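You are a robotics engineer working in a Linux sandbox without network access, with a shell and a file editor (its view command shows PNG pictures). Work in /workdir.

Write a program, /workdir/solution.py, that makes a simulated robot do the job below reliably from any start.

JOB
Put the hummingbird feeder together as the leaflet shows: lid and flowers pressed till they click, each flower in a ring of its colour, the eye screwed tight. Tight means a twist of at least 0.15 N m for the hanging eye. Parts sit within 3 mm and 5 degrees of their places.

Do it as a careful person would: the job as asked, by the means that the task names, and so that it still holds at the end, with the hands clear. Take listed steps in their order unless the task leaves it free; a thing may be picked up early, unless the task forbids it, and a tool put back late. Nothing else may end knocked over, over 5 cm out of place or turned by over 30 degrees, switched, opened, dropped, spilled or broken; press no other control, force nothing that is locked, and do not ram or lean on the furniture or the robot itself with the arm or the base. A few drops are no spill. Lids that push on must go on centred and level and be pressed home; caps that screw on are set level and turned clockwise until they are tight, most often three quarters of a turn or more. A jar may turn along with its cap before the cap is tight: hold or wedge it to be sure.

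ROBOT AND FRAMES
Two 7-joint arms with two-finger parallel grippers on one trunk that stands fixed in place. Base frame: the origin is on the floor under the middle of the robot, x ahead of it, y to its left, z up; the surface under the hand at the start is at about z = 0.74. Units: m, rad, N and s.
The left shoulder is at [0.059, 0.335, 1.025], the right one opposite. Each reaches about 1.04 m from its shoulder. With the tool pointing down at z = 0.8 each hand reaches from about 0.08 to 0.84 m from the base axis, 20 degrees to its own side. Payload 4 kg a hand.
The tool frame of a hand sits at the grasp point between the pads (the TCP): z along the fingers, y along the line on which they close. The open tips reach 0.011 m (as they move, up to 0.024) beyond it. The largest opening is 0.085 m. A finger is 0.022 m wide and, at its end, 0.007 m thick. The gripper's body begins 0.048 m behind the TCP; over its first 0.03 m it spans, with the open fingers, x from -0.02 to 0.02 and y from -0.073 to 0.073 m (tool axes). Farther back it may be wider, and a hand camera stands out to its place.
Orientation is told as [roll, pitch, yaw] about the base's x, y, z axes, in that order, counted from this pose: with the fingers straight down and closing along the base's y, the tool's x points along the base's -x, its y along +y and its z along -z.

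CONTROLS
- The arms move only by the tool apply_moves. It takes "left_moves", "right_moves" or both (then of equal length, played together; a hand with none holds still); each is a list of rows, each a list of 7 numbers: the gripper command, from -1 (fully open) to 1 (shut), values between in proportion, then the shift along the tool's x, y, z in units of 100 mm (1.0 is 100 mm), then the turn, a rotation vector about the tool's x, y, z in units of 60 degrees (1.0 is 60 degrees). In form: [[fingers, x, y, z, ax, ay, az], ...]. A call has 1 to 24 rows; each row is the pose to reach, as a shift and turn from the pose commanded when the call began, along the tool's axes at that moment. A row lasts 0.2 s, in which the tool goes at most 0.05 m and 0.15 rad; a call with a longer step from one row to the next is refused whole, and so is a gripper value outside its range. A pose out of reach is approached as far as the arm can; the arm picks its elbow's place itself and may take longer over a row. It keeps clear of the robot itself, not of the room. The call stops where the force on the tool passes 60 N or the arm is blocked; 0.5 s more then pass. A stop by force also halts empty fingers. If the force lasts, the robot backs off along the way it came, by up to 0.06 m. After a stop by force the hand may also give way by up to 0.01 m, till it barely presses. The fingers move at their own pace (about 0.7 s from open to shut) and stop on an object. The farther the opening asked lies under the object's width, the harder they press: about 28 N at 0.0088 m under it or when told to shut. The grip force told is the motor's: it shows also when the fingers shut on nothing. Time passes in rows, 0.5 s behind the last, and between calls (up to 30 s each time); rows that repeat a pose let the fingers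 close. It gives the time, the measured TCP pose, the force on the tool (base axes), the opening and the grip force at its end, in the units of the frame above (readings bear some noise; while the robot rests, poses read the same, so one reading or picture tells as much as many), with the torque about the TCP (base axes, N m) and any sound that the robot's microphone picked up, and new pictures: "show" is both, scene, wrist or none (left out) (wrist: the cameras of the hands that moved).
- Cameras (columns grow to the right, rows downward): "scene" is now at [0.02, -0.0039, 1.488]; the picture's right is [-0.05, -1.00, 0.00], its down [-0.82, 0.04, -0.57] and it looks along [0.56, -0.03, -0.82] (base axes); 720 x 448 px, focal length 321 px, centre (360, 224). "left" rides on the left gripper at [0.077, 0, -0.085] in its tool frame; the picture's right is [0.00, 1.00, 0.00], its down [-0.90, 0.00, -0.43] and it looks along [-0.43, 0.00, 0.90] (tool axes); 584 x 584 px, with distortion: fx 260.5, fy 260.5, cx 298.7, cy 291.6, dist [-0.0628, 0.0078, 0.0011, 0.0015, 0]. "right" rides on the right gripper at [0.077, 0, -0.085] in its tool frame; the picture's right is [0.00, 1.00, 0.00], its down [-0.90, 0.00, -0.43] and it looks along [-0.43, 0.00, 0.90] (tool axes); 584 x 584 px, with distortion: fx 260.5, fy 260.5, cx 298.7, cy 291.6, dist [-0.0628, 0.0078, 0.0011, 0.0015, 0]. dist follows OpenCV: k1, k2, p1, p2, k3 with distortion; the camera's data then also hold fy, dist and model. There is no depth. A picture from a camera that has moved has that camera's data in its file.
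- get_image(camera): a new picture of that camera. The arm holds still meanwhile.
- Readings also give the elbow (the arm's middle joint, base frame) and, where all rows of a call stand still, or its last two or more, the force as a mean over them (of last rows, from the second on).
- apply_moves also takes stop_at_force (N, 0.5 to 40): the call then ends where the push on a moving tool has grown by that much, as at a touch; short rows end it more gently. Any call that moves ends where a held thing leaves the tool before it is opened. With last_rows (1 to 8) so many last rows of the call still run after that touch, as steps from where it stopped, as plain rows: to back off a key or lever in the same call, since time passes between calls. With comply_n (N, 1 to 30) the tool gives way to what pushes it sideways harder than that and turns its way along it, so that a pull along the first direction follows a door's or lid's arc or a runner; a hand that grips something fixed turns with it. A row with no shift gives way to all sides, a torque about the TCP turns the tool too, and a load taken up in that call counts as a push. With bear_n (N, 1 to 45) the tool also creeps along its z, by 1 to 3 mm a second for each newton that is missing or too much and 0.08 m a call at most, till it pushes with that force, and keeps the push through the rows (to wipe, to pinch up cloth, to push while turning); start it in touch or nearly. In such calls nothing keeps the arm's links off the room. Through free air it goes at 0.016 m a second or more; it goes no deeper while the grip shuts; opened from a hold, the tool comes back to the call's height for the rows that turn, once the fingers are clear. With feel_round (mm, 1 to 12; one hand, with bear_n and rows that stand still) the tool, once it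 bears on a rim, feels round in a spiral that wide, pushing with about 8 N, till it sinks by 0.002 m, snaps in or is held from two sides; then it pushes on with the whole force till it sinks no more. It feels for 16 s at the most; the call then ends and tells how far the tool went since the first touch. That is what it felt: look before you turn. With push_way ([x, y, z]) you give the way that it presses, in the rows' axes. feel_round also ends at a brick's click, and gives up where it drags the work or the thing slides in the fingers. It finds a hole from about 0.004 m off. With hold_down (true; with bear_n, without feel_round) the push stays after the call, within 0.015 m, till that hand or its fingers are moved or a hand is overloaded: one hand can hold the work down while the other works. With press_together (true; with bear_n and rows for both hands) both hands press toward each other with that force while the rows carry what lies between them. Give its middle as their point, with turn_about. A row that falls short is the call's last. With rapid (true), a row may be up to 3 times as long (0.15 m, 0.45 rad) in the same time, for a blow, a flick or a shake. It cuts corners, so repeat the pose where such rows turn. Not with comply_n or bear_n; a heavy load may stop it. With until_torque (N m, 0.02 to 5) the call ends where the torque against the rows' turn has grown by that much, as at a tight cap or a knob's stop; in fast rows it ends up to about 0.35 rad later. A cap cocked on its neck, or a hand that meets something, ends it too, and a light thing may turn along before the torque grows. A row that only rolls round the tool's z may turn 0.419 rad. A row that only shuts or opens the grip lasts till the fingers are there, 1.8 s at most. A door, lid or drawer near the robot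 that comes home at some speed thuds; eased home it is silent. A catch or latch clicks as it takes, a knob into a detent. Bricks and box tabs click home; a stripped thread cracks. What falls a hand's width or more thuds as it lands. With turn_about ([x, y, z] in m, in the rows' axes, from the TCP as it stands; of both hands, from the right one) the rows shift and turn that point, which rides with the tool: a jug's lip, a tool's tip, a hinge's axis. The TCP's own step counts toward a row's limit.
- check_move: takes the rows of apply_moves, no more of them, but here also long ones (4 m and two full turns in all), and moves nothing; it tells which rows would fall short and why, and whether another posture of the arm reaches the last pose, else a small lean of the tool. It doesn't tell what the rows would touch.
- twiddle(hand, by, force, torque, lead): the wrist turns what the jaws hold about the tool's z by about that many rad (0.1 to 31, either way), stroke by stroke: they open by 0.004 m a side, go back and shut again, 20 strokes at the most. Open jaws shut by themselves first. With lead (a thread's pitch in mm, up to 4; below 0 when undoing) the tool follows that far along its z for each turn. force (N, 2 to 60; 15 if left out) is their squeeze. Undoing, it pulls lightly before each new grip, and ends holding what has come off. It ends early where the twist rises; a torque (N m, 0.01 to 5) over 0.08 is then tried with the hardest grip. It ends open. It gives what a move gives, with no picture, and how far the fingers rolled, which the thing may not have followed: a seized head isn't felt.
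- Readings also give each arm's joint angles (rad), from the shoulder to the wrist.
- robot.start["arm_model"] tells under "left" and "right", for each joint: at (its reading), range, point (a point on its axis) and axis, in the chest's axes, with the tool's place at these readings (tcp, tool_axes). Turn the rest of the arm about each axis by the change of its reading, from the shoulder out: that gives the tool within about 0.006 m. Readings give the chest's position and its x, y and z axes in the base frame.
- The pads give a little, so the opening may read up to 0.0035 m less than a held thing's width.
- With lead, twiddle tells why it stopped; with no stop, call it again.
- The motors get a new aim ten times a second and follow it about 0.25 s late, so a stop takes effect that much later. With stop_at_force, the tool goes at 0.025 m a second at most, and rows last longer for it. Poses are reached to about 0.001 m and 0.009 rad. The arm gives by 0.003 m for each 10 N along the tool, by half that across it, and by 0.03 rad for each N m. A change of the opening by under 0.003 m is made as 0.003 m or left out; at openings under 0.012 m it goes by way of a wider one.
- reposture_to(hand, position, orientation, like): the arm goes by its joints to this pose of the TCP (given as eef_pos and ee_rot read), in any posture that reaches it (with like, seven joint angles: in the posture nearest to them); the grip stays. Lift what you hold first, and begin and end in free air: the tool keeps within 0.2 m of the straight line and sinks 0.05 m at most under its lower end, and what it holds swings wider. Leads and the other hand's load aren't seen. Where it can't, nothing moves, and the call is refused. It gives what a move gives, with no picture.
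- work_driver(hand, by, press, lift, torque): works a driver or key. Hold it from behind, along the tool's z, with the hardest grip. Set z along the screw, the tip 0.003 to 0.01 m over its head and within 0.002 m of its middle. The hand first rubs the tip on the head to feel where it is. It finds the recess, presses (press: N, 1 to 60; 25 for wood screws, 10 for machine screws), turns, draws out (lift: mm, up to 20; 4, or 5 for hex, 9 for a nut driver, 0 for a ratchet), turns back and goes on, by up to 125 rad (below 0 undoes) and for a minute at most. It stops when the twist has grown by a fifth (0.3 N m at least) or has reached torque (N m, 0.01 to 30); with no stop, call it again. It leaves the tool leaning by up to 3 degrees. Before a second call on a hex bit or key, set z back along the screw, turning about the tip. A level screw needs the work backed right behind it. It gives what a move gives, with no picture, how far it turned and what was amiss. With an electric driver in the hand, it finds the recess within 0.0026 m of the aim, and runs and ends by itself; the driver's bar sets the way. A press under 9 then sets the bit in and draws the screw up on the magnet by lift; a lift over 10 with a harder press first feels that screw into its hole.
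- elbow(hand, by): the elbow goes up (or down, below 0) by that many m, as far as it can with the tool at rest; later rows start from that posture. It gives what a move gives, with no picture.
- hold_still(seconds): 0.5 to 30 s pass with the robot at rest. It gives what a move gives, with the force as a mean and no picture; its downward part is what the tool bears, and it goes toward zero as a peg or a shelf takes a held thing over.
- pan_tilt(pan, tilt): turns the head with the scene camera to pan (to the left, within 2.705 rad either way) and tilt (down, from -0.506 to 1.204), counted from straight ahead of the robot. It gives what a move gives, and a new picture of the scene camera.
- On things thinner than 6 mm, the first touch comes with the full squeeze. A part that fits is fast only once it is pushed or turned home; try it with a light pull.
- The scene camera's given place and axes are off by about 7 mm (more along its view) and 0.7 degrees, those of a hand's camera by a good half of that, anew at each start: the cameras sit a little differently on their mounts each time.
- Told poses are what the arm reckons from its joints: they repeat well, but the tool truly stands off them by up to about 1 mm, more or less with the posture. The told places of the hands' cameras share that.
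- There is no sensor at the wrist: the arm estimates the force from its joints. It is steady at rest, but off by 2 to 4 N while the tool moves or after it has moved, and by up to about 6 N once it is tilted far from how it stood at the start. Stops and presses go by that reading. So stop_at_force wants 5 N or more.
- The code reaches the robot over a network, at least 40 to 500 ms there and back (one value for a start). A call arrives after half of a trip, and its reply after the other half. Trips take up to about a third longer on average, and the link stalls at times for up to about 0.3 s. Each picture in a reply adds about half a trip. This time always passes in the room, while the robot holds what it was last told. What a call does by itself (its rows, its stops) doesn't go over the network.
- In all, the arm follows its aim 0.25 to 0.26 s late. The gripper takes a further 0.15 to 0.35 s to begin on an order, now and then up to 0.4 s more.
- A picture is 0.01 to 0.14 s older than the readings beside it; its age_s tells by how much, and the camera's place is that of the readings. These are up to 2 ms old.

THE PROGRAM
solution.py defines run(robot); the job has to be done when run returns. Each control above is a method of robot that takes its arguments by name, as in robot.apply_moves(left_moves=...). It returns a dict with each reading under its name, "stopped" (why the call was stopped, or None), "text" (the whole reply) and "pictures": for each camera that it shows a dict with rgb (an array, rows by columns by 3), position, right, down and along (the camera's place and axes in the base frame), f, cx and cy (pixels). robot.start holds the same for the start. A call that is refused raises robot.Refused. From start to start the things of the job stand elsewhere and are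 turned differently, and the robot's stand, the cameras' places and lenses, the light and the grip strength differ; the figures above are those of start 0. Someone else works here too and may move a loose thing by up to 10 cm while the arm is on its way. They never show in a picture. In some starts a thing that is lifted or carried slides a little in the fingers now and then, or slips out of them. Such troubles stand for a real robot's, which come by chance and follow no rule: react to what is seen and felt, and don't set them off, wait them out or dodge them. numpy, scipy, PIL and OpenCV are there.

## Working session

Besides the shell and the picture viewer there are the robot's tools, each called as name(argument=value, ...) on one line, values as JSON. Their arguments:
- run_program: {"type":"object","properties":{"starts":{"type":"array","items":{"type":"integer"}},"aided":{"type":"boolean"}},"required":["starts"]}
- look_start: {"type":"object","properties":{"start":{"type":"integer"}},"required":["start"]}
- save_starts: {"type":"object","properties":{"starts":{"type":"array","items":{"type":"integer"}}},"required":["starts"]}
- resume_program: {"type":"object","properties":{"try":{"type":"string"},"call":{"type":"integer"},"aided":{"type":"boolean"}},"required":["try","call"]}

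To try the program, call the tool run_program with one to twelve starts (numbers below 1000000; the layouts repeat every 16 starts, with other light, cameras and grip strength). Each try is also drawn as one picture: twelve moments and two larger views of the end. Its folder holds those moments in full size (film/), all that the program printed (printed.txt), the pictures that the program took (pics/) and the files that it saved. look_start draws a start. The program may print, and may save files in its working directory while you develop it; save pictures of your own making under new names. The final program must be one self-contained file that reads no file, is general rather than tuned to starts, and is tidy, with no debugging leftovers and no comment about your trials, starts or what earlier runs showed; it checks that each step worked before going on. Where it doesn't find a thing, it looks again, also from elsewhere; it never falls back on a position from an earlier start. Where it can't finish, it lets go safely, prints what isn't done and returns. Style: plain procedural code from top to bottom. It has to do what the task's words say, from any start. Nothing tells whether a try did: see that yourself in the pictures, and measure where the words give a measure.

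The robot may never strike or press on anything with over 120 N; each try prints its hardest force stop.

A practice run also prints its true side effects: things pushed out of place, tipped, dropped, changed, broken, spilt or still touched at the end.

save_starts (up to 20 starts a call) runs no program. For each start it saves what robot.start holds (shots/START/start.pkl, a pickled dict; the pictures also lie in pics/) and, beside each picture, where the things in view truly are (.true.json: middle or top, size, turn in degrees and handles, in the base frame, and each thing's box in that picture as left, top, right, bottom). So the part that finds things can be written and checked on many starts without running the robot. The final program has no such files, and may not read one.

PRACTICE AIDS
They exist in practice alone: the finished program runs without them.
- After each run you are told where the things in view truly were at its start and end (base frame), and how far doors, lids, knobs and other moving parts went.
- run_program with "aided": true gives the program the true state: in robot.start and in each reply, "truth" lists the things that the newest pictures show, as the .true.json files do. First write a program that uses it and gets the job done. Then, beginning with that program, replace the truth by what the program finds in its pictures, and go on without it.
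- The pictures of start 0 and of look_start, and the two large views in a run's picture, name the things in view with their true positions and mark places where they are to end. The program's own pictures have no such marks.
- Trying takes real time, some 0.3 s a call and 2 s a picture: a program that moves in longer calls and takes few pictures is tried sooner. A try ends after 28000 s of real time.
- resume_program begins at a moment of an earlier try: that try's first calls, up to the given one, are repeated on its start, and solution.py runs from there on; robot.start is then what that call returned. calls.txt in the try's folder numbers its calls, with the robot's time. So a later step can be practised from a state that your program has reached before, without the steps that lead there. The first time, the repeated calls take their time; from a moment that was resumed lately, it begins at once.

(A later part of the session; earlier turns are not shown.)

```bash
cd /workdir && cat src/10_head.py src/20_geometry.py src/25_shapes.py src/30_arms.py
```

```text
"""Puts the hummingbird feeder together as its leaflet shows.

Order: lid, yellow flowers, white flowers, perch ring, spacer tube, ant moat, hanging eye.
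Poses are 4x4 matrices in the base frame. A part's own frame has its origin in the middle
of its foot and its z along the axis that stands upright in the finished feeder.
"""
from collections import Counter
from itertools import product
from types import SimpleNamespace

import cv2
import numpy as np
from numpy.linalg import inv, norm
from scipy.optimize import least_squares, minimize
from scipy.spatial.transform import Rotation

HANDS = ("left", "right")
SIDE = {"left": 1.0, "right": -1.0}
OTHER = {"left": "right", "right": "left"}
UP = np.array([0.0, 0.0, 1.0])
TOOL_DOWN = np.diag([-1.0, 1.0, -1.0])
THIRD, SIXTH = 2 * np.pi / 3, np.pi / 3
ALL_ROUND = np.radians(np.arange(0, 360, 15))
# How far a measurement may move a pose: along x, y and z, and about them.
ANY_SHIFT, ANY_POSE = np.array([0.02, 0.02, 0.02, 0, 0, 0]), np.array([0.02, 0.02, 0.02, 0.05, 0.05, 0.3])

# The robot.
UPPER_ARM, FOREARM, WRIST_TO_TCP = 0.4208, 0.3143, 0.3095
JOINT_LIMITS = np.array([3.05, 2.19, 3.05, 2.53, 3.05, 2.04, 3.05])
REACH = 0.715
FULL_OPENING = 0.085
GAPE, RELEASE = 0.018, 0.011  # how much wider than a part the fingers open to take it, and to let it go
CAMERA_IN_TOOL = np.array([0.077, 0.0, -0.085])
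FULL_LEAN = 0.68  # at this lean the hand's camera looks straight down on what the fingers hold
CARRY_Z = 0.92  # a held part is clear of the rod and of everything on the table
TRAVEL_Z = 1.0  # so is a hand that swings by its joints
LOOKING_Z = 1.04  # the camera's height for a close look, with the hand clear of everything

# The feeder.
TABLE, TABLE_EDGE = 0.74, 0.2
LID_TOP = TABLE + 0.037
ROD_TOP = TABLE + 0.12
PORT_CIRCLE = 0.05
THREAD_PITCH = 0.00115
TIGHT = 0.35  # the twist that ends the screwing: well over the 0.15 N m asked, since it is only estimated
# Round edges that can be measured from above: their height on the part, and the radii between which they lie.
RING, DOT, DISH_RIM = (0.011, 0.0085, 0.012), (0.0215, 0.0005, 0.0035), (0.032, 0.069, 0.075)
# The large parts as seen from above: their tone, its height, and the radii between which it lies.
LARGE = {"dish": ("white", 0.028, 0.03, 0.072), "lid": ("red", 0.011, 0.03, 0.075),
         "perch": ("dark", 0.004, 0.092, 0.099)}

# For each part: its tone and a round edge on top; the width that the fingers take, the height of their lowest
# corner and the ways they may face; the height of its seat over the table and how far above that it meets the rod
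# or its hole; the force that clicks it home; and the tilts at which it can rest. A part that rests at a tilt with
# a grip given, as (height on its axis, width), is picked up there and passed to the other hand.
FLOWER = dict(mark=DOT, width=0.025, corner=0.0145, bearings=ALL_ROUND, seat=0.0245, entry=0.012, click=18,
              rests={0: None, 53: None, 90: (-0.0025, 0.008), 180: (0.0025, 0.008)})
PARTS = {kind: SimpleNamespace(**facts) for kind, facts in {
    "lid": dict(mark=(0.024, 0.0035, 0.0155), width=0.028, corner=0.013, bearings=ALL_ROUND,
                seat=0.026, entry=0.094, click=20),
    "yellow flower": dict(FLOWER, tone="yellow"),
    "white flower": dict(FLOWER, tone="white"),
    "perch": dict(mark=(0.014, 0.014, 0.0205), width=0.038, corner=0.002, bearings=SIXTH + THIRD * np.arange(3),
                  seat=0.0365, entry=0.0135, click=0),
    "spacer": dict(tone="black", mark=(0.035, 0.0035, 0.0105), width=0.018, corner=0.016, bearings=ALL_ROUND,
                   seat=0.05, entry=0.07, click=0, rests={0: None, 90: (0.0, 0.018)}),
    "moat": dict(tone="red", mark=(0.024, 0.025, 0.0295), width=0.056, corner=0.008, bearings=ALL_ROUND,
                 seat=0.085, entry=0.035, click=0, rests={0: None, 90: (-0.005, 0.056)}),
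    "eye": dict(tone="yellow", mark=None, width=0.006, corner=0.024, bearings=np.array([0, np.pi]),
                seat=0.116, entry=0.004, click=0, rests={0: None, 108: (0.006, 0.026)}),
}.items()}
BORE = 10  # square mm of dark in a yellow disc that mark it as a thumb nut
STEPS = ["lid"] + 3 * ["yellow flower"] + 3 * ["white flower"] + ["perch", "spacer", "moat", "eye"]
TRIES = 6
FLOWERS = ("yellow flower", "white flower")

bot = SimpleNamespace()


class Trouble(Exception):
    """A step went wrong in a way that another attempt may put right."""


def tried(action, *arguments):
    """Does the action, and tells what went wrong if something did. Returns whether it worked."""
    try:
        action(*arguments)
    except (Trouble, bot.robot.Refused) as trouble:
        print(f"Trouble: {trouble}.")
        return False
    return True


# ---------------------------------------------------------------- geometry

def frame(position=(0, 0, 0), rotvec=(0, 0, 0)):
    pose = np.eye(4)
    pose[:3, :3] = Rotation.from_rotvec(rotvec).as_matrix()
    pose[:3, 3] = position
    return pose


def shifted(pose, shift):
    return frame(shift) @ pose


def nudged(pose, change):
    """The pose after a shift and a turn about its own origin, both given along the base's axes."""
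    return frame(pose[:3, 3] + change[:3], change[3:]) @ shifted(pose, -pose[:3, 3])


def apply(pose, points):
    return np.asarray(points) @ pose[:3, :3].T + pose[:3, 3]


def rotvec_of(pose):
    return Rotation.from_matrix(pose[:3, :3]).as_rotvec()


def heading(angle):
    return np.stack([np.cos(angle), np.sin(angle), np.zeros_like(angle)], axis=-1)


def bearing_of(vector):
    return np.arctan2(vector[1], vector[0])


def tilt_of(pose):
    return np.arccos(np.clip(pose[2, 2], -1, 1))


def apart(a, b):
    """The level distance between two poses."""
    return norm(a[:2, 3] - b[:2, 3])


def wrapped(angle, period=2 * np.pi):
    return (angle + period / 2) % period - period / 2


def tool_pose(position, bearing, lean):
    """Fingers down, the camera's side toward the bearing, the wrist leaning away from that side."""
    return frame(position, bearing * UP) @ frame(rotvec=(0, -lean, 0)) @ frame(rotvec=(np.pi, 0, 0))


def camera_over(point, height, pose, back=0.0, left=0.0):
    """The pose with the same orientation that has the hand's camera at that height over the point,
    or drawn back from there toward the wrist, or to the left."""
    ahead = heading(bearing_of(pose[:3, 0]))
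    camera = np.append(point[:2], height) - back * ahead + left * np.cross(UP, ahead)
    return shifted(pose, camera - apply(pose, CAMERA_IN_TOOL))


# ---------------------------------------------------------------- shapes

def turned(*profile):
    """Points on a convex solid of revolution, from (radius, height) pairs in mm."""
    rings = [radius * heading(np.linspace(0, 2 * np.pi, 10 + int(radius), endpoint=False)) + height * UP
             for radius, height in profile]
    return np.vstack(rings) / 1000


def wire(path, radius):
    """Convex pieces of a wire that runs through the points of the path, all in mm."""
    ball = np.vstack([turned((radius, 0), (0.7 * radius, 0.7 * radius), (0.7 * radius, -0.7 * radius)),
                      np.outer([radius, -radius], UP) / 1000])[::2]
    return [np.vstack([ball + a / 1000, ball + b / 1000]) for a, b in zip(path, path[1:])]


def spokes_and_rim():
    rim = wire(96 * heading(np.linspace(0, 2 * np.pi, 37)) + 2.5 * UP, 2.5)
    spokes = [wire(np.outer(np.linspace(21, 96, 16), heading(k * THIRD)) + 2.5 * UP, 2.5) for k in range(3)]
    return rim + sum(spokes, [])


# Each part as a list of convex pieces.
FLOWER_SHAPE = [turned((10, 12.5), (13.7, 19), (13.7, 25)), turned((2.5, 0), (4, 3), (4, 12))]
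EYE_LOOP = wire(13.3 * heading(np.linspace(0, 2 * np.pi, 13))[:, [0, 2, 1]] + 31 * UP, 2.8)
SHAPES = {
    "dish": [turned((64, 0), (72, 32)), turned(*[(3.5, height) for height in range(30, 121, 6)])],
    "lid": [turned((14, 11), (14, 24)), turned((76, 0), (76, 11))],
    "yellow flower": FLOWER_SHAPE,
    "white flower": FLOWER_SHAPE,
    "perch": [turned((19, 0), (19, 14))] + spokes_and_rim(),
    "spacer": [turned((9, 0), (9, 12), (9, 24), (9, 35))],
    "moat": [turned((28, 0), (28, 12), (28, 24))],
    "eye": [turned((13, 0), (13, 16))] + EYE_LOOP,
    "eye's top": [turned((13, 15), (13, 16))] + EYE_LOOP,
}


def points_of(kind, pose):
    return apply(pose, np.vstack(SHAPES[kind]))


def middle_of(kind, pose):
    points = points_of(kind, pose)
    return (points.min(axis=0) + points.max(axis=0)) / 2


def resting(kind, place, tilt=0.0, turn=0.0):
    """The pose of a part that rests at that tilt, with its middle over the place and its lowest point on it."""
    pose = frame(rotvec=turn * UP) @ frame(rotvec=(tilt, 0, 0))
    return shifted(pose, place - np.append(middle_of(kind, pose)[:2], points_of(kind, pose)[:, 2].min()))


def ports_of(lid, height):
    """The middles of the lid's six ports; the even ones have the yellow rings."""
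    return apply(lid, PORT_CIRCLE * heading(SIXTH * np.arange(6)) + height * UP)


def port_at(pose):
    """The port nearest to a pose that is given in the lid's own frame."""
    return int(np.rint(bearing_of(pose[:3, 3]) / SIXTH)) % 6


def finger_reach(opening):
    """How far the finger tips lie beyond the TCP."""
    return np.sqrt(0.05715 ** 2 - (opening / 2 - 0.0049) ** 2) - 0.0325


def hand_boxes(opening):
    """The hand as boxes in the tool frame, each as its lowest and its highest corner."""
    pad, tip = opening / 2, finger_reach(opening)
    finger = np.array([[[-0.011, pad, tip - 0.015], [0.011, pad + 0.009, tip]],
                       [[-0.011, pad, tip - 0.037], [0.011, pad + 0.014, tip - 0.015]],
                       [[-0.02, pad - 0.004, -0.048], [0.02, pad + 0.04, tip - 0.036]]])
    body = np.array([[[-0.02, -0.073, -0.1], [0.02, 0.073, -0.048]],
                     [[-0.058, -0.02, -0.118], [-0.02, 0.02, -0.082]],
                     [[0.03, -0.014, -0.118], [0.096, 0.014, -0.085]],
                     [[0.03, -0.046, -0.17], [0.075, 0.046, -0.135]],
                     [[-0.042, -0.042, -0.36], [0.042, 0.042, -0.1]]])
    return np.sort(np.concatenate([finger, finger * [1, -1, 1], body]), axis=1)


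def box_points(boxes, count):
    shares = np.stack(np.meshgrid(*[np.linspace(0, 1, count)] * 3), axis=-1).reshape(-1, 3)
    return boxes[:, :1] + shares * (boxes[:, 1:] - boxes[:, :1])


def hand_points(pose, opening):
    return apply(pose, box_points(hand_boxes(opening), 4).reshape(-1, 3))


def clearance(pose, opening, obstacles):
    """The least distance between the hand and the obstacles' points."""
    near = apply(inv(pose), obstacles[norm(obstacles - apply(pose, [0, 0, -0.06]), axis=1) < 0.16])
    boxes = hand_boxes(opening)
    beyond = np.maximum(np.maximum(boxes[:, :1] - near, near - boxes[:, 1:]), 0)
    return np.sqrt(np.sum(beyond ** 2, axis=2).min(initial=1.0))


# ---------------------------------------------------------------- arms

def shoulder(hand):
    return np.array([0.059, 0.335 * SIDE[hand], 1.025])


def outward(hand, point):
    return bearing_of(point - shoulder(hand))


def shoulder_to_wrist(hand, pose):
    return apply(pose, [0, 0, -WRIST_TO_TCP]) - shoulder(hand)


def nearer_hand(point):
    return "left" if point[1] > -0.02 else "right"


def zyz_angles(rotations):
    return np.stack([np.arctan2(rotations[:, 1, 2], rotations[:, 0, 2]),
                     np.arccos(np.clip(rotations[:, 2, 2], -1, 1)),
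                     np.arctan2(rotations[:, 2, 1], -rotations[:, 2, 0])], axis=1)


def postures(hand, pose):
    """Joint angles that reach the pose, for several swings of the elbow, with a cost for each: infinite where the
    pose is out of reach. The wrist always bends the same way, since it can't be flipped over with a load."""
    swings = np.radians([5, 15, 25, 35, 45, 55])
    line = shoulder_to_wrist(hand, pose)
    span = norm(line)
    if not 0.27 < span < REACH:
        return np.zeros((len(swings), 7)), np.full(len(swings), np.inf)
    along = line / span
    across = np.cross(UP, along) / norm(along[:2])
    to_elbow = (UPPER_ARM ** 2 - FOREARM ** 2 + span ** 2) / (2 * span)
    bulge = np.outer(np.cos(swings), np.cross(along, across)) + np.outer(np.sin(swings), SIDE[hand] * across)
    elbows = to_elbow * along + np.sqrt(UPPER_ARM ** 2 - to_elbow ** 2) * bulge
    upper, fore, hinge = elbows / UPPER_ARM, (line - elbows) / FOREARM, np.cross(bulge, along)
    at_shoulder = zyz_angles(np.stack([np.cross(hinge, upper), hinge, upper], axis=2))
    at_elbow = np.arccos(np.sum(upper * fore, axis=1))
    at_wrist = zyz_angles(np.stack([np.cross(hinge, fore), hinge, fore], axis=1) @ pose[:3, :3] * [-1, -1, 1])
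    side = SIDE[hand]
    joints = np.column_stack([at_shoulder, at_elbow, at_wrist]) * [-side, 1, side, 1, side, 1, side]
    spare = (JOINT_LIMITS - np.abs(joints)).min(axis=1)
    off_trunk = norm((shoulder(hand) + np.linspace(elbows, line, 4))[..., :2], axis=2).min(axis=0)
    cost = (np.maximum(0.7 - spare, 0) * 4 + np.maximum(0.6 - joints[:, 5], 0) * 3 + np.abs(swings - 0.4) * 0.5
            + max(span - 0.66, 0) * 15 + np.maximum(0.28 - off_trunk, 0) * 25 + max(-0.45 - side * line[1], 0) * 15)
    return joints, np.where((spare > 0.15) & (off_trunk > 0.18), cost, np.inf)


def lifted(hand, pose):
    """The pose at travelling height, drawn in or pushed out as far as the arm needs there."""
    pose = shifted(pose, max(TRAVEL_Z - pose[2, 3], 0) * UP)
    line = shoulder_to_wrist(hand, pose)
    level = np.sqrt(np.clip(line @ line, 0.32 ** 2, 0.68 ** 2) - line[2] ** 2)
    return shifted(pose, (level - norm(line[:2])) * heading(bearing_of(line)))


def best_posture(hand, poses):
    """The cost of passing through the poses in one posture, and that posture's joint angles at the first."""
    joints, costs = zip(*(postures(hand, pose) for pose in poses))
    total = np.mean(costs, axis=0) + 0.3 * np.ptp(joints, axis=0).max(axis=1) ** 2
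    return total.min(), joints[0][total.argmin()]


def effort(hand, *poses):
    """The cost of coming down from travelling height through the poses; infinite if the arm can't."""
    return best_posture(hand, [lifted(hand, poses[0]), *poses])[0]


def pose_of(hand):
    pose = frame(bot.reply[hand + "_eef_pos"])
    pose[:3, :3] = Rotation.from_euler("xyz", bot.reply[hand + "_ee_rot"]).as_matrix() @ TOOL_DOWN
    return pose


def width_of(hand):
    return bot.reply[hand + "_gripper_width"]


def call(control, **arguments):
    """Works a control of the robot, and notices when a held part is lost."""
    bot.reply = getattr(bot.robot, control)(**arguments)
    bot.sounds += str(bot.reply.get("heard", ""))
    if bot.reply["stopped"]:
        bot.aim = {hand: pose_of(hand) for hand in HANDS}
    for hand, held in bot.held.items():
        if held and width_of(hand) < held.width / 2:
            bot.held[hand] = None
            raise Trouble(f"the {held.kind} slipped out of the {hand} hand")
    return bot.reply


def play(hand, steps, **options):
    """Plays rows given as (shift, rotation vector) in the tool's axes. Returns why they stopped, if they did."""
    fingers = 1 - 2 * bot.opening[hand] / FULL_OPENING
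    rows = [[float(v) for v in (fingers, *(shift * 10), *(turn / np.radians(60)))] for shift, turn in steps]
    return call("apply_moves", **{hand + "_moves": rows}, **options)["stopped"]


def rest(hand, rows=1, **options):
    return play(hand, [(np.zeros(3), np.zeros(3))] * rows, **options)


def move(hand, target, step=0.04, swing=0.14, **options):
    """Moves the tool in a straight line. Returns why it stopped early, if it did."""
    while True:
        way = inv(bot.aim[hand]) @ target
        shift, turn = way[:3, 3], rotvec_of(way)
        count = int(max(norm(shift) / step, norm(turn) / swing)) + 1
        shares = np.minimum(np.arange(1, min(count + 1, 24) + 1) / count, 1)
        stopped = play(hand, [(shift * share, turn * share) for share in shares], **options)
        aim = bot.aim[hand] @ frame(shift * shares[-1], turn * shares[-1])
        gap = inv(aim) @ pose_of(hand)
        # Rows count from the commanded pose, which isn't told: it is tracked, and drawn toward the measured one.
        astray = stopped or norm(gap[:3, 3]) > 0.003 or norm(rotvec_of(gap)) > 0.03
        bot.aim[hand] = pose_of(hand) if astray else aim @ frame(gap[:3, 3] / 4, rotvec_of(gap) / 4)
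        if stopped or shares[-1] == 1:
            return stopped


def off_by(hand, target):
    gap = inv(target) @ pose_of(hand)
    return max(norm(gap[:3, 3]), 0.05 * norm(rotvec_of(gap)))


def go(hand, target, tolerance=0.004, **options):
    """Moves through free air, and makes sure that the tool has arrived."""
    for _ in range(3):
        if move(hand, target, **options):
            raise Trouble(f"the {hand} hand was stopped: {bot.reply['stopped']}")
        if off_by(hand, target) < tolerance:
            return
    if off_by(hand, target) > 0.004:
        raise Trouble(f"the {hand} hand fell short")


def set_opening(hand, opening):
    if bot.opening[hand] != min(opening, FULL_OPENING):
        bot.opening[hand] = min(opening, FULL_OPENING)
        rest(hand, 2)


def rise(hand):
    here = pose_of(hand)
    if here[2, 3] < CARRY_Z - 0.015:
        move(hand, shifted(here, (CARRY_Z - here[2, 3]) * UP))


def straight_way(hand, target):
    """Poses on a straight line to the target that the arm can follow, turning either way round; None if it can't."""
    here = pose_of(hand)
    short = wrapped(2 * np.arctan2(*Rotation.from_matrix((target @ inv(here))[:3, :3]).as_quat()[2:]))
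    tipping = rotvec_of(inv(frame(rotvec=short * UP) @ here) @ target)
    for turn in (short, short - np.copysign(2 * np.pi, short)):
        change = np.append((target - here)[:3, 3], turn * UP)
        way = [nudged(here, share * change) @ frame(rotvec=share * tipping) for share in np.arange(1, 19) / 18]
        joints, costs = zip(*(postures(hand, pose) for pose in way))
        now = np.broadcast_to(bot.reply[hand + "_joint angles"], joints[0].shape)
        smooth = np.abs(np.diff([now, *joints], axis=0)).max(axis=(0, 2)) < 1
        if np.any(smooth & np.isfinite(np.sum(costs, axis=0))):
            return way[5::6] if abs(turn) > 2.5 else way[-1:]
    return None


def carry_to(hand, target):
    """Carries a load along a straight line, on which it stays upright and low. Returns whether it has arrived."""
    for pose in straight_way(hand, target) or []:
        if move(hand, pose) or off_by(hand, pose) > 0.01:
            break
    return off_by(hand, target) < 0.01


def swing_to(hand, poses):
    """Brings the arm over the first of the poses, in a posture that suits them all. Returns whether it found a way."""
    via = lifted(hand, poses[0])
    cost, joints = best_posture(hand, [via, *poses])
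    if not np.isfinite(cost):
        return False
    if pose_of(hand)[2, 3] < TRAVEL_Z - 0.01:
        move(hand, lifted(hand, pose_of(hand)))
    orientation = Rotation.from_matrix(via[:3, :3] @ TOOL_DOWN).as_euler("xyz")
    try:
        call("reposture_to", hand=hand, position=via[:3, 3].tolist(), orientation=orientation.tolist(),
             like=joints.tolist())
    except bot.robot.Refused:
        return False
    bot.aim[hand] = pose_of(hand)
    return not bot.reply["stopped"]


def park(hand):
    """Takes an empty hand out of the way of the other."""
    place = tool_pose([0.27, 0.48 * SIDE[hand], 1.08], 0.35 * SIDE[hand], 0)
    if off_by(hand, place) > 0.02:
        rise(hand)
        swing_to(hand, [place])
        go(hand, place)


def travel_easiest(hand, ways, alone=True):
    """Of several ways, each an extra cost and a list of poses, takes the easiest that the arm finds, as far as its
    first pose, which lies above the things on the table. Returns that way's poses."""
    if alone:
        park(OTHER[hand])
    rise(hand)
    costs = [extra + effort(hand, *poses) for extra, poses in ways]
    ways = [ways[index][1] for index in np.argsort(costs)[:4] if np.isfinite(costs[index])]
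    at_ease = [tool_pose([0.42, 0.2 * SIDE[hand], TRAVEL_Z], 0, 0)]
    for poses in ways + [at_ease] + ways:
        if bot.held[hand] and carry_to(hand, poses[0]) or swing_to(hand, poses):
            go(hand, poses[0])
            if poses is not at_ease:
                return poses
    raise Trouble(f"the {hand} arm finds no way there")


def travel(hand, *poses, alone=True):
    travel_easiest(hand, [(0, poses)], alone)
```

```bash
cd /workdir && cat src/40_pictures.py src/45_measuring.py
```

```text
# ---------------------------------------------------------------- pictures

def view_from(picture, mount, hidden):
    """A picture with its camera. Colours are put on a scale that spreads out the highlights and the shadows;
    a fourth channel is 0 where the convex pieces in `hidden` cover the picture."""
    told = frame(picture["position"])
    told[:3, :3] = Rotation.from_matrix(np.column_stack([picture[k] for k in ("right", "down", "along")])).as_matrix()
    view = SimpleNamespace(told=told, pose=told @ mount, dist=picture["dist"],
                           focal=np.array([picture["f"], picture["fy"]]),
                           middle=np.array([picture["cx"], picture["cy"]]))
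    rgb = cv2.GaussianBlur(picture["rgb"].astype(np.float32), (0, 0), 0.6)
    free = np.ones(rgb.shape[:2], np.uint8)
    for piece in hidden:
        cv2.fillConvexPoly(free, cv2.convexHull(project(view, piece).astype(np.int32)), 0)
    view.image = np.dstack([np.log((rgb + 10) / (290 - rgb)), cv2.erode(free, np.ones((13, 13)))]).astype(np.float32)
    return view


def unmasked(view):
    return SimpleNamespace(**{**vars(view), "image": np.maximum(view.image, np.float32([-9, -9, -9, 1]))})


def look(hand):
    tool = pose_of(hand)
    hidden = [apply(tool, box) for box in box_points(hand_boxes(width_of(hand))[:7], 3)]
    if bot.held[hand]:
        hidden += [apply(tool @ bot.held[hand].pose, piece) for piece in SHAPES[bot.held[hand].kind]]
    return view_from(bot.robot.get_image(camera=hand)["pictures"][hand], bot.mount[hand], hidden)


def project(view, points):
    local = apply(inv(view.pose), points)
    depth = np.maximum(local[..., 2], 0.3 * norm(local, axis=-1))
    x, y = local[..., 0] / depth, local[..., 1] / depth
    k1, k2, p1, p2, k3 = view.dist
    r2 = x * x + y * y
    radial = 1 + r2 * (k1 + r2 * (k2 + r2 * k3))
    bent = [x * radial + 2 * p1 * x * y + p2 * (r2 + 2 * x * x), y * radial + 2 * p2 * x * y + p1 * (r2 + 2 * y * y)]
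    return np.stack(bent, axis=-1) * view.focal + view.middle


def sample(image, pixels):
    flat = pixels.astype(np.float32).reshape(-1, pixels.shape[-2], 2)
    return cv2.remap(image, flat, None, cv2.INTER_LINEAR).reshape(*pixels.shape[:-1], -1)


def grid(middle, count, pitch):
    """A level square of points around the middle, x along the columns and y along the rows."""
    steps = np.arange(-count, count + 1) * pitch
    return middle + np.stack(np.meshgrid(steps, steps, [0.0]), axis=-1)[:, :, 0]


def on_level(view, points, level):
    """Where the camera's lines of sight through the points meet that height."""
    eye = view.pose[:3, 3]
    return eye + (points - eye) * ((level - eye[2]) / (points[..., 2:] - eye[2]))


def tones(view, middle, count, pitch):
    """The picture as seen from above on a level, with maps from 0 to 1 of the parts' colours.
    Colours are judged against the green of the table top nearby, which evens out light and exposure."""
    below = grid(np.append(view.pose[:2, 3], TABLE), 30, 0.008)
    table = sample(view.image, project(view, below)).reshape(-1, 4)
    table = table[table[:, 3] > 0.9, :3]
    if len(table) < 300:
        raise Trouble("the table top isn't in view")
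    green = table @ [-1, 2, -1]
    table = table[green > np.percentile(green, 90) - 0.2]
    points = grid(middle, count, pitch)
    image = sample(view.image, project(view, points))
    seen = image[..., 3] > 0.99
    red, light, blue = np.moveaxis(image[..., :3] - np.median(table, axis=0), 2, 0)
    warm, yellow = red - light, light - blue
    hue = yellow - 0.7 * warm
    plain = (seen & (np.abs(warm) < 0.2) & (np.abs(yellow) < 0.25) & (np.abs(light + 0.2) < 0.9)).astype(np.float32)
    box = (int(0.08 / pitch),) * 2
    light = light - cv2.blur(light * plain, box) / (cv2.blur(plain, box) + 0.02)

    def ramp(value, threshold, width):
        return np.clip((value - threshold) / width + 0.5, 0, 1) * seen

    bright = ramp(light, 0.55, 0.4) * ramp(-warm, -0.8, 0.2)
    return {"points": points, "seen": seen.astype(np.float32), "table": plain, "hue": hue, "light": light,
            "red": ramp(warm - 0.7 * yellow, 0.75, 0.4),
            "yellow": ramp(hue, 0.2, 0.2),
            "white": bright * ramp(-yellow, -0.18, 0.15),
            "bright": np.maximum(bright, ramp(hue, 0.2, 0.2)),
            "dark": ramp(-light, 0.45, 0.7) * ramp(-warm, -0.75, 0.2),
            "black": ramp(1.5 * warm - light, 0.95, 0.5) * ramp(-warm, -0.6, 0.2) * ramp(-yellow, -0.25, 0.15)}


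def ring_mean(values, seen, inner, outer):
    """For each pixel, the mean of the values that are seen in a ring round it; radii in pixels."""
    radius = norm(grid(np.zeros(3), int(outer), 1.0), axis=2)
    ring = ((inner <= radius) & (radius <= outer)).astype(np.float32)
    total, count = (cv2.filter2D(image, -1, ring / ring.sum(), borderType=cv2.BORDER_CONSTANT)
                    for image in (values, seen))
    return total / np.maximum(count, 0.65)


def spot_large(view, kind):
    """The place of the dish, lid or perch on the table, and how clearly it shows: about 1 at best."""
    tone, height, inner, outer = LARGE[kind]
    pitch = 0.002
    maps = tones(view, np.append(view.pose[:2, 3], TABLE + height), 190, pitch)
    score = ring_mean(maps[tone], maps["seen"], inner / pitch, outer / pitch)
    score -= ring_mean(maps[tone], maps["seen"], outer / pitch + 2, outer / pitch + 6)
    best = np.unravel_index((score * (maps["points"][..., 0] > TABLE_EDGE)).argmax(), score.shape)
    return maps["points"][best] - height * UP, score[best]


def spot_small(view):
    """The flowers, spacers, moats and eyes that the picture seems to show, as (kind, rough middle)."""
    pitch = 0.001
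    maps = tones(view, np.append(view.pose[:2, 3], TABLE + 0.016), 300, pitch)
    found = []
    for tone, thinnest in (("bright", 3), ("yellow", 3), ("white", 7), ("black", 7), ("red", 7)):
        mask = cv2.morphologyEx((maps[tone] > 0.5).astype(np.uint8), cv2.MORPH_OPEN,
                                cv2.getStructuringElement(cv2.MORPH_ELLIPSE, (thinnest, thinnest)))
        for outline in cv2.findContours(mask, cv2.RETR_LIST, cv2.CHAIN_APPROX_NONE)[0]:
            (column, row), radius = cv2.minEnclosingCircle(outline)
            area = -cv2.contourArea(outline, oriented=True)
            if not 4 < radius < 42 or area < 1.1 * radius ** 2:
                continue
            around = np.array([column, row]) + (radius + 5) * heading(np.linspace(0, 2 * np.pi, 36))[None, :, :2]
            outside = {name: sample(maps[name], around).mean() for name in ("seen", "table", "red", "white", "light")}
            within = cv2.fillPoly(np.zeros_like(mask), [outline], 1) > 0
            inside = {name: maps[name][within].mean() for name in ("hue", "dark", "light")}
            inside["hole"] = hole_area(maps, column, row)
            kind = small_kind(tone, radius, area, inside, outside)
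            if kind and outside["seen"] > 0.85:
                found.append((kind, maps["points"][int(row), int(column)]))
    return found


def hole_area(maps, column, row):
    """How many pixels near that one are as dark as a hole. A flower has only a small dot; a thumb nut, which
    looks much like it, has a bore."""
    return np.sum(cv2.getRectSubPix(maps["light"], (13, 13), (column, row)) < -0.5)


def small_kind(tone, radius, area, inside, outside):
    """What a patch of colour may be, from its size in mm and from what lies in it and round it."""
    if tone == "red":
        return "moat" if radius > 24 and outside["table"] > 0.4 else None
    if tone == "black":
        return "spacer" if radius < 27 and inside["light"] < -1.1 and outside["table"] > 0.6 else None
    if outside["white"] > 0.4 or area < 330 or inside["hue"] < -0.55:
        return None
    if radius > 18 and inside["dark"] > 0.1 and inside["hue"] > 0:
        return "eye" if radius < 32 and outside["table"] + outside["red"] > 0.3 else None
    distinct = inside["hue"] > 0.4 or inside["light"] - outside["light"] > 1.05 or area > 2.25 * radius ** 2
    return flower_of(inside["hue"]) if distinct and radius < 23 and inside["hole"] < BORE else None


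def flower_of(hue):
    return "yellow flower" if hue > 0.08 else "white flower"


def flower_shown(views, pose):
    """Which of the two kinds the flower in that pose is."""
    return flower_of(np.mean([np.median(tones(view, apply(pose, 0.016 * UP), 45, 0.001)["hue"][39:52, 39:52])
                              for view in views]))


def round_centre(view, guess, inner, outer, search):
    """The common centre of the round edges between two radii, on the level of the guess, whatever their colours.
    Also tells for what share of the way round the clearest of them shows."""
    pixel = norm(guess - view.pose[:3, 3]) / view.focal[0]
    pitch = pixel / 2
    count = int((outer + search) / pitch) + 12
    flat = sample(view.image, project(view, grid(guess, count, pitch)))
    radii = np.arange(inner, outer + pixel / 2, 0.8 * pixel)
    spokes = radii[:, None, None] * heading(np.linspace(0, 2 * np.pi, 40, endpoint=False))[:, :2] / pitch
    centre = np.zeros(3)
    for steps, step in ((int(search / pixel) + 1, pixel), (3, pixel / 3), (3, pixel / 9)):
        centres = grid(centre, steps, step).reshape(-1, 3)
        rings = sample(flat, (count + centres[:, None, None, :2] / pitch + spokes).reshape(len(centres), -1, 2))
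        rings = rings.reshape(len(centres), len(radii), -1, 4)
        slopes = np.diff(rings[..., :3], axis=1) * (np.minimum(rings[:, 1:, :, 3:], rings[:, :-1, :, 3:]) > 0.99)
        slopes /= np.sqrt(np.einsum("...c,...c", slopes, slopes)[..., None] + 0.25 ** 2)
        agreement = np.sum(slopes.mean(axis=2) ** 2, axis=2)
        best = agreement.sum(axis=1).argmax()
        centre = centres[best]
    return guess + centre, np.sqrt(agreement[best].max())


# ---------------------------------------------------------------- measuring

def misses(pose, sightings):
    """By how many pixels a part in that pose misses its sightings, each a (view, point on the part, pixel)."""
    return np.array([project(view, apply(pose, point)) - pixel for view, point, pixel in sightings])


def adjusted(pose, sightings, leeway):
    """The pose that best explains the sightings, given how far it may shift along and turn about x, y and z."""
    def errors(shares):
        return np.append(misses(nudged(pose, shares * leeway), sightings), 0.3 * shares)

    return nudged(pose, least_squares(errors, np.zeros(6), loss="soft_l1", f_scale=0.5).x * leeway)


def sighting(view, pose, mark, offset=(0, 0, 0), search=0.005):
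    """A round mark of a part that is roughly in that pose, and how clearly it shows."""
    height, inner, outer = mark
    point = offset + height * UP
    centre, clarity = round_centre(view, apply(pose, point), inner, outer, search)
    return (view, point, project(view, centre)), clarity


def rough_lid(view, level):
    """The pose of a level lid at that height, up to a sixth of a turn, from the pattern of its rings or flowers."""
    pitch = 0.002
    maps = tones(view, np.append(view.pose[:2, 3], level + RING[0]), 140, pitch)
    red, seen = maps["red"], maps["seen"]
    ports = np.minimum(ring_mean(seen - red, seen, 2, 4.5), ring_mean(red, seen, 8, 10))
    best, pose = 0, None
    for turn in np.arange(0, SIXTH, 0.035):
        pattern = np.zeros((61, 61), np.float32)
        columns, rows, _ = np.rint(30 + ports_of(frame(rotvec=turn * UP), 0) / pitch).astype(int).T
        pattern[rows, columns] = 1
        score = cv2.filter2D(ports, -1, pattern, borderType=cv2.BORDER_CONSTANT)
        if score.max() > best:
            best, pose = score.max(), frame(maps["points"].reshape(-1, 3)[score.argmax()] - RING[0] * UP, turn * UP)
    if best < 2:
        raise Trouble("the lid isn't in view")
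    return pose


def is_covered(view, top):
    """Whether a flower's head seems to lie round that point: it is bright farther out than a ring of the lid is."""
    circles = top + np.array([0.0075, 0.011, 0.02])[:, None, None] * heading(ALL_ROUND)
    inner, edge, outer = sample(view.image, project(view, circles))[..., 1]
    return np.mean(edge > (np.percentile(inner, 80) + np.percentile(outer, 30)) / 2) > 0.5


def port_sightings(view, lid):
    """For each port that shows: the sighting of its ring, or of the dot of the flower that sits in it."""
    found = {}
    for port, offset in enumerate(ports_of(np.eye(4), 0)):
        foot = offset + (FLOWER["seat"] - PARTS["lid"].seat) * UP
        seen, clarity = sighting(view, lid, RING, offset)
        if clarity < 0.8 and is_covered(view, apply(lid, foot + DOT[0] * UP)):
            seen, clarity = sighting(view, lid, DOT, foot)
        if clarity > 0.68:
            found[port] = seen
    return found


def measure_lid(views, level, leeway):
    """The lid's pose with its x toward a yellow ring, and for each port that shows whether a flower sits in it."""
    lid = rough_lid(views[0], level)
    for _ in range(2):
        ports = [pair for view in views for pair in port_sightings(view, lid).items()]
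        if len(ports) < 3:
            raise Trouble("too few of the lid's ports are in view")
        lid = adjusted(lid, [seen for _, seen in ports], leeway)
    ports = [(port, seen) for port, seen in ports if norm(misses(lid, [seen])) < 2]
    hues, filled = ([], []), {}
    for port, (view, point, _) in ports:
        colours = sample(view.image, project(view, apply(lid, point + 0.008 * heading(ALL_ROUND)))[None])[0]
        hues[port % 2].append(np.median(colours[:, 1] - colours[:, 2]))
        filled[port] = point[2] > RING[0]
    if len(filled) < 3 or not all(hues):
        raise Trouble("too few of the lid's ports are in view")
    first = int(np.mean(hues[1]) > np.mean(hues[0]))
    return lid @ frame(rotvec=first * SIXTH * UP), {(port - first) % 6: full for port, full in filled.items()}


def measure_feeder(*views):
    """Brings the feeder's pose up to date. Returns, for each port that shows, whether it is filled."""
    lid, filled = measure_lid(views, TABLE + PARTS["lid"].seat, np.array([0.02, 0.02, 0, 0, 0, 0.3]))
    thirds = int(np.rint(bearing_of((inv(lid) @ bot.feeder)[:3, 0]) / THIRD))
    bot.feeder = lid @ frame(rotvec=thirds * THIRD * UP)
    return {(port - 2 * thirds) % 6: full for port, full in filled.items()}


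def measure_dish(view):
    place, clarity = spot_large(view, "dish")
    if clarity < 0.4:
        raise Trouble("the dish isn't in view")
    height, inner, outer = DISH_RIM
    return frame(round_centre(view, place + height * UP, inner, outer, 0.006)[0] - height * UP)


def measure_round(views, kind, pose, leeway):
    """The pose of an upright part from the round edges on its top; None if they don't show in every view."""
    seen, clarities = zip(*(sighting(view, pose, PARTS[kind].mark, search=0.008) for view in views))
    pose = adjusted(pose, seen, leeway)
    return pose if min(clarities) > 0.5 and np.abs(misses(pose, seen)).max() < 2.5 else None


def spokes(view, perch):
    """The bearing of one of the three spokes of the perch, and how clearly two of them show: 0.8 at best.
    They can be as light as what lies behind them, so hue counts for more than brightness."""
    angles = np.radians(np.arange(0, 360, 0.5))
    along = np.linspace(0.034, 0.088, 19)[:, None, None] * heading(angles) + perch[:3, 3] + 0.003 * UP
    strips = np.array([sample(view.image, project(view, along + side * heading(angles + np.pi / 2)))
                       for side in (-0.005, -0.0012, 0, 0.0012, 0.005)])
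    colours = strips[..., :3] @ np.array([[1 / 3, 2.5, 0], [1 / 3, -2.5, 2.5], [1 / 3, 0, -2.5]])
    left, right = colours[1:4].mean(axis=0) - colours[[0, 4]]
    ridge = np.sqrt(np.clip(np.sum(left * right, axis=2), 0, 0.64)) * (strips[..., 3].min(axis=0) > 0.99)
    score = np.median(np.percentile(ridge, 35, axis=0).reshape(3, -1), axis=0)
    near = score.argmax() + np.arange(-8, 9)
    weights = np.maximum(score[near % len(score)] - score.max() / 2, 1e-9)
    return np.radians(0.5) * np.average(near, weights=weights), score.max()


def measure_perch(views, place):
    """The pose of the perch near the place, with its x along a spoke; None if it doesn't show there."""
    pose = measure_round(views, "perch", frame(place), ANY_SHIFT)
    if pose is None:
        return None
    bearing, clarity = spokes(views[0], pose)
    return pose @ frame(rotvec=bearing * UP) if clarity > 0.3 else None


def shows_spacer(views, seat):
    """Whether the spacer is in its seat: what shows round the rod there is then far less red than the lid."""
    circles = np.array([apply(bot.feeder, 0.07 * heading(ALL_ROUND) + RING[0] * UP),
                        apply(seat, 0.007 * heading(ALL_ROUND) + 0.0175 * UP)])
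    lid, tube = np.mean([np.median(sample(view.image, project(view, circles))[..., 0], axis=1) for view in views], 0)
    return lid - tube > 1.25


def silhouette(view, points, kind, pose):
    """The part in that pose as the view would show it, drawn on a level grid of points."""
    canvas = np.zeros(points.shape[:2], np.float32)
    corner, pitch = points[0, 0], points[0, 1, 0] - points[0, 0, 0]
    for piece in SHAPES[kind]:
        pixels = (on_level(view, apply(pose, piece), corner[2]) - corner)[:, :2] / pitch
        cv2.fillConvexPoly(canvas, cv2.convexHull(np.rint(pixels * 16).astype(np.int32)), 1.0, shift=4)
    return canvas


def likeness(evidence, kind, pose, search=0):
    """How well the part's silhouettes match the evidence of the views, at shifts of up to so many pixels."""
    size = 0.012 + np.ptp(np.vstack(SHAPES[kind]), axis=0).max() * 0.6
    total = 0
    for view, points, shown in evidence:
        corner, pitch = points[0, 0], points[0, 1, 0] - points[0, 0, 0]
        half = int(size / pitch)
        middle = (on_level(view, middle_of(kind, pose), corner[2]) - corner)[:2] / pitch
        column, row = np.clip(np.rint(middle), half + search, len(points) - half - search - 1).astype(int)
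        drawn = silhouette(view, points[row - half:row + half + 1, column - half:column + half + 1], kind, pose)
        half += search
        total += cv2.matchTemplate(shown[row - half:row + half + 1, column - half:column + half + 1], drawn,
                                   cv2.TM_CCOEFF_NORMED)
    return total / len(evidence)


def evidence_of(views, kind, place, pitch):
    """For each view: a level grid round the place, and how much each point of it looks like the part."""
    maps = [tones(view, place, int(0.095 / pitch), pitch) for view in views]
    return [(view, tone["points"], np.float32(tone[PARTS[kind].tone] + (tone["seen"] - tone["table"]) / 2))
            for view, tone in zip(views, maps)]


def refined(evidence, kind, pose, leeway):
    """The pose nearby whose silhouettes match best, and how well: 1 at best."""
    steps = np.diag(leeway)[np.flatnonzero(leeway)]
    best = minimize(lambda shares: -likeness(evidence, kind, nudged(pose, shares @ steps)).max(), np.zeros(len(steps)),
                    method="Nelder-Mead", options={"initial_simplex": np.eye(len(steps) + 1, len(steps)),
                                                   "xatol": 0.05, "fatol": 0.002, "maxfev": 150})
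    return nudged(pose, best.x @ steps), -best.fun


def match_small(views, kind, place):
    """How a small part near the place rests, if it is of that kind: its pose and how well that matches.
    A part that stands upright has to show the round mark on its top."""
    pitch, search = 0.001, 24
    rough = evidence_of(views, kind, np.append(place[:2], TABLE + 0.016), pitch)
    fine = evidence_of(views, kind, np.append(place[:2], TABLE + 0.016), pitch / 2)
    fits = []
    for tilt in PARTS[kind].rests:
        round_only = tilt % 180 == 0 and kind != "eye"
        starts = []
        for turn, level in product([0] if round_only else ALL_ROUND, TABLE + np.array([0, 0.012, 0.024, 0.036])):
            pose = resting(kind, np.append(place[:2], level), np.radians(tilt), turn)
            score = likeness(rough, kind, pose, search)
            row, column = np.unravel_index(score.argmax(), score.shape)
            starts.append((score.max(), shifted(pose, pitch * np.array([column - search, row - search, 0]))))
        leeway = np.array([0.002, 0.002, 0.004, 0, 0, 0 if round_only else 0.12])
        pose, score = refined(fine, kind, max(starts, key=lambda start: start[0])[1], leeway)
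        if tilt == 0 and PARTS[kind].mark:
            marked = measure_round(views, kind, pose, ANY_SHIFT)
            if marked is not None and marked[2, 3] > TABLE - 0.0035:
                pose, score = marked, max(likeness(fine, kind, marked).max() + 0.08, 0.76)
            else:
                score -= 0.08
        above = points_of(kind, pose)[:, 2].min() - TABLE
        if above < 0.003 and (tilt > 0 or not PARTS[kind].mark):
            pose, score = refined(fine, kind, shifted(pose, -above * UP), leeway * [1, 1, 0, 1, 1, 1])
        fits.append((pose, score - 0.03 * (above > 0.007)))
    return max(fits, key=lambda fit: fit[1])


def match_eye(views):
    """The pose of the eye if it stands on the rod, else None. Its sides mirror the moat, so only its top counts."""
    seat = frame(np.append(bot.feeder[:2, 3], TABLE + PARTS["eye"].seat))
    evidence = evidence_of(views, "eye", middle_of("eye", seat), 0.0005)
    pose = max((seat @ frame(rotvec=turn * UP) for turn in ALL_ROUND[:12]),
               key=lambda pose: likeness(evidence, "eye's top", pose).max())
    pose, score = refined(evidence, "eye's top", pose, np.array([0.001, 0.001, 0.003, 0, 0, 0.15]))
    return pose if score > 0.45 else None
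```

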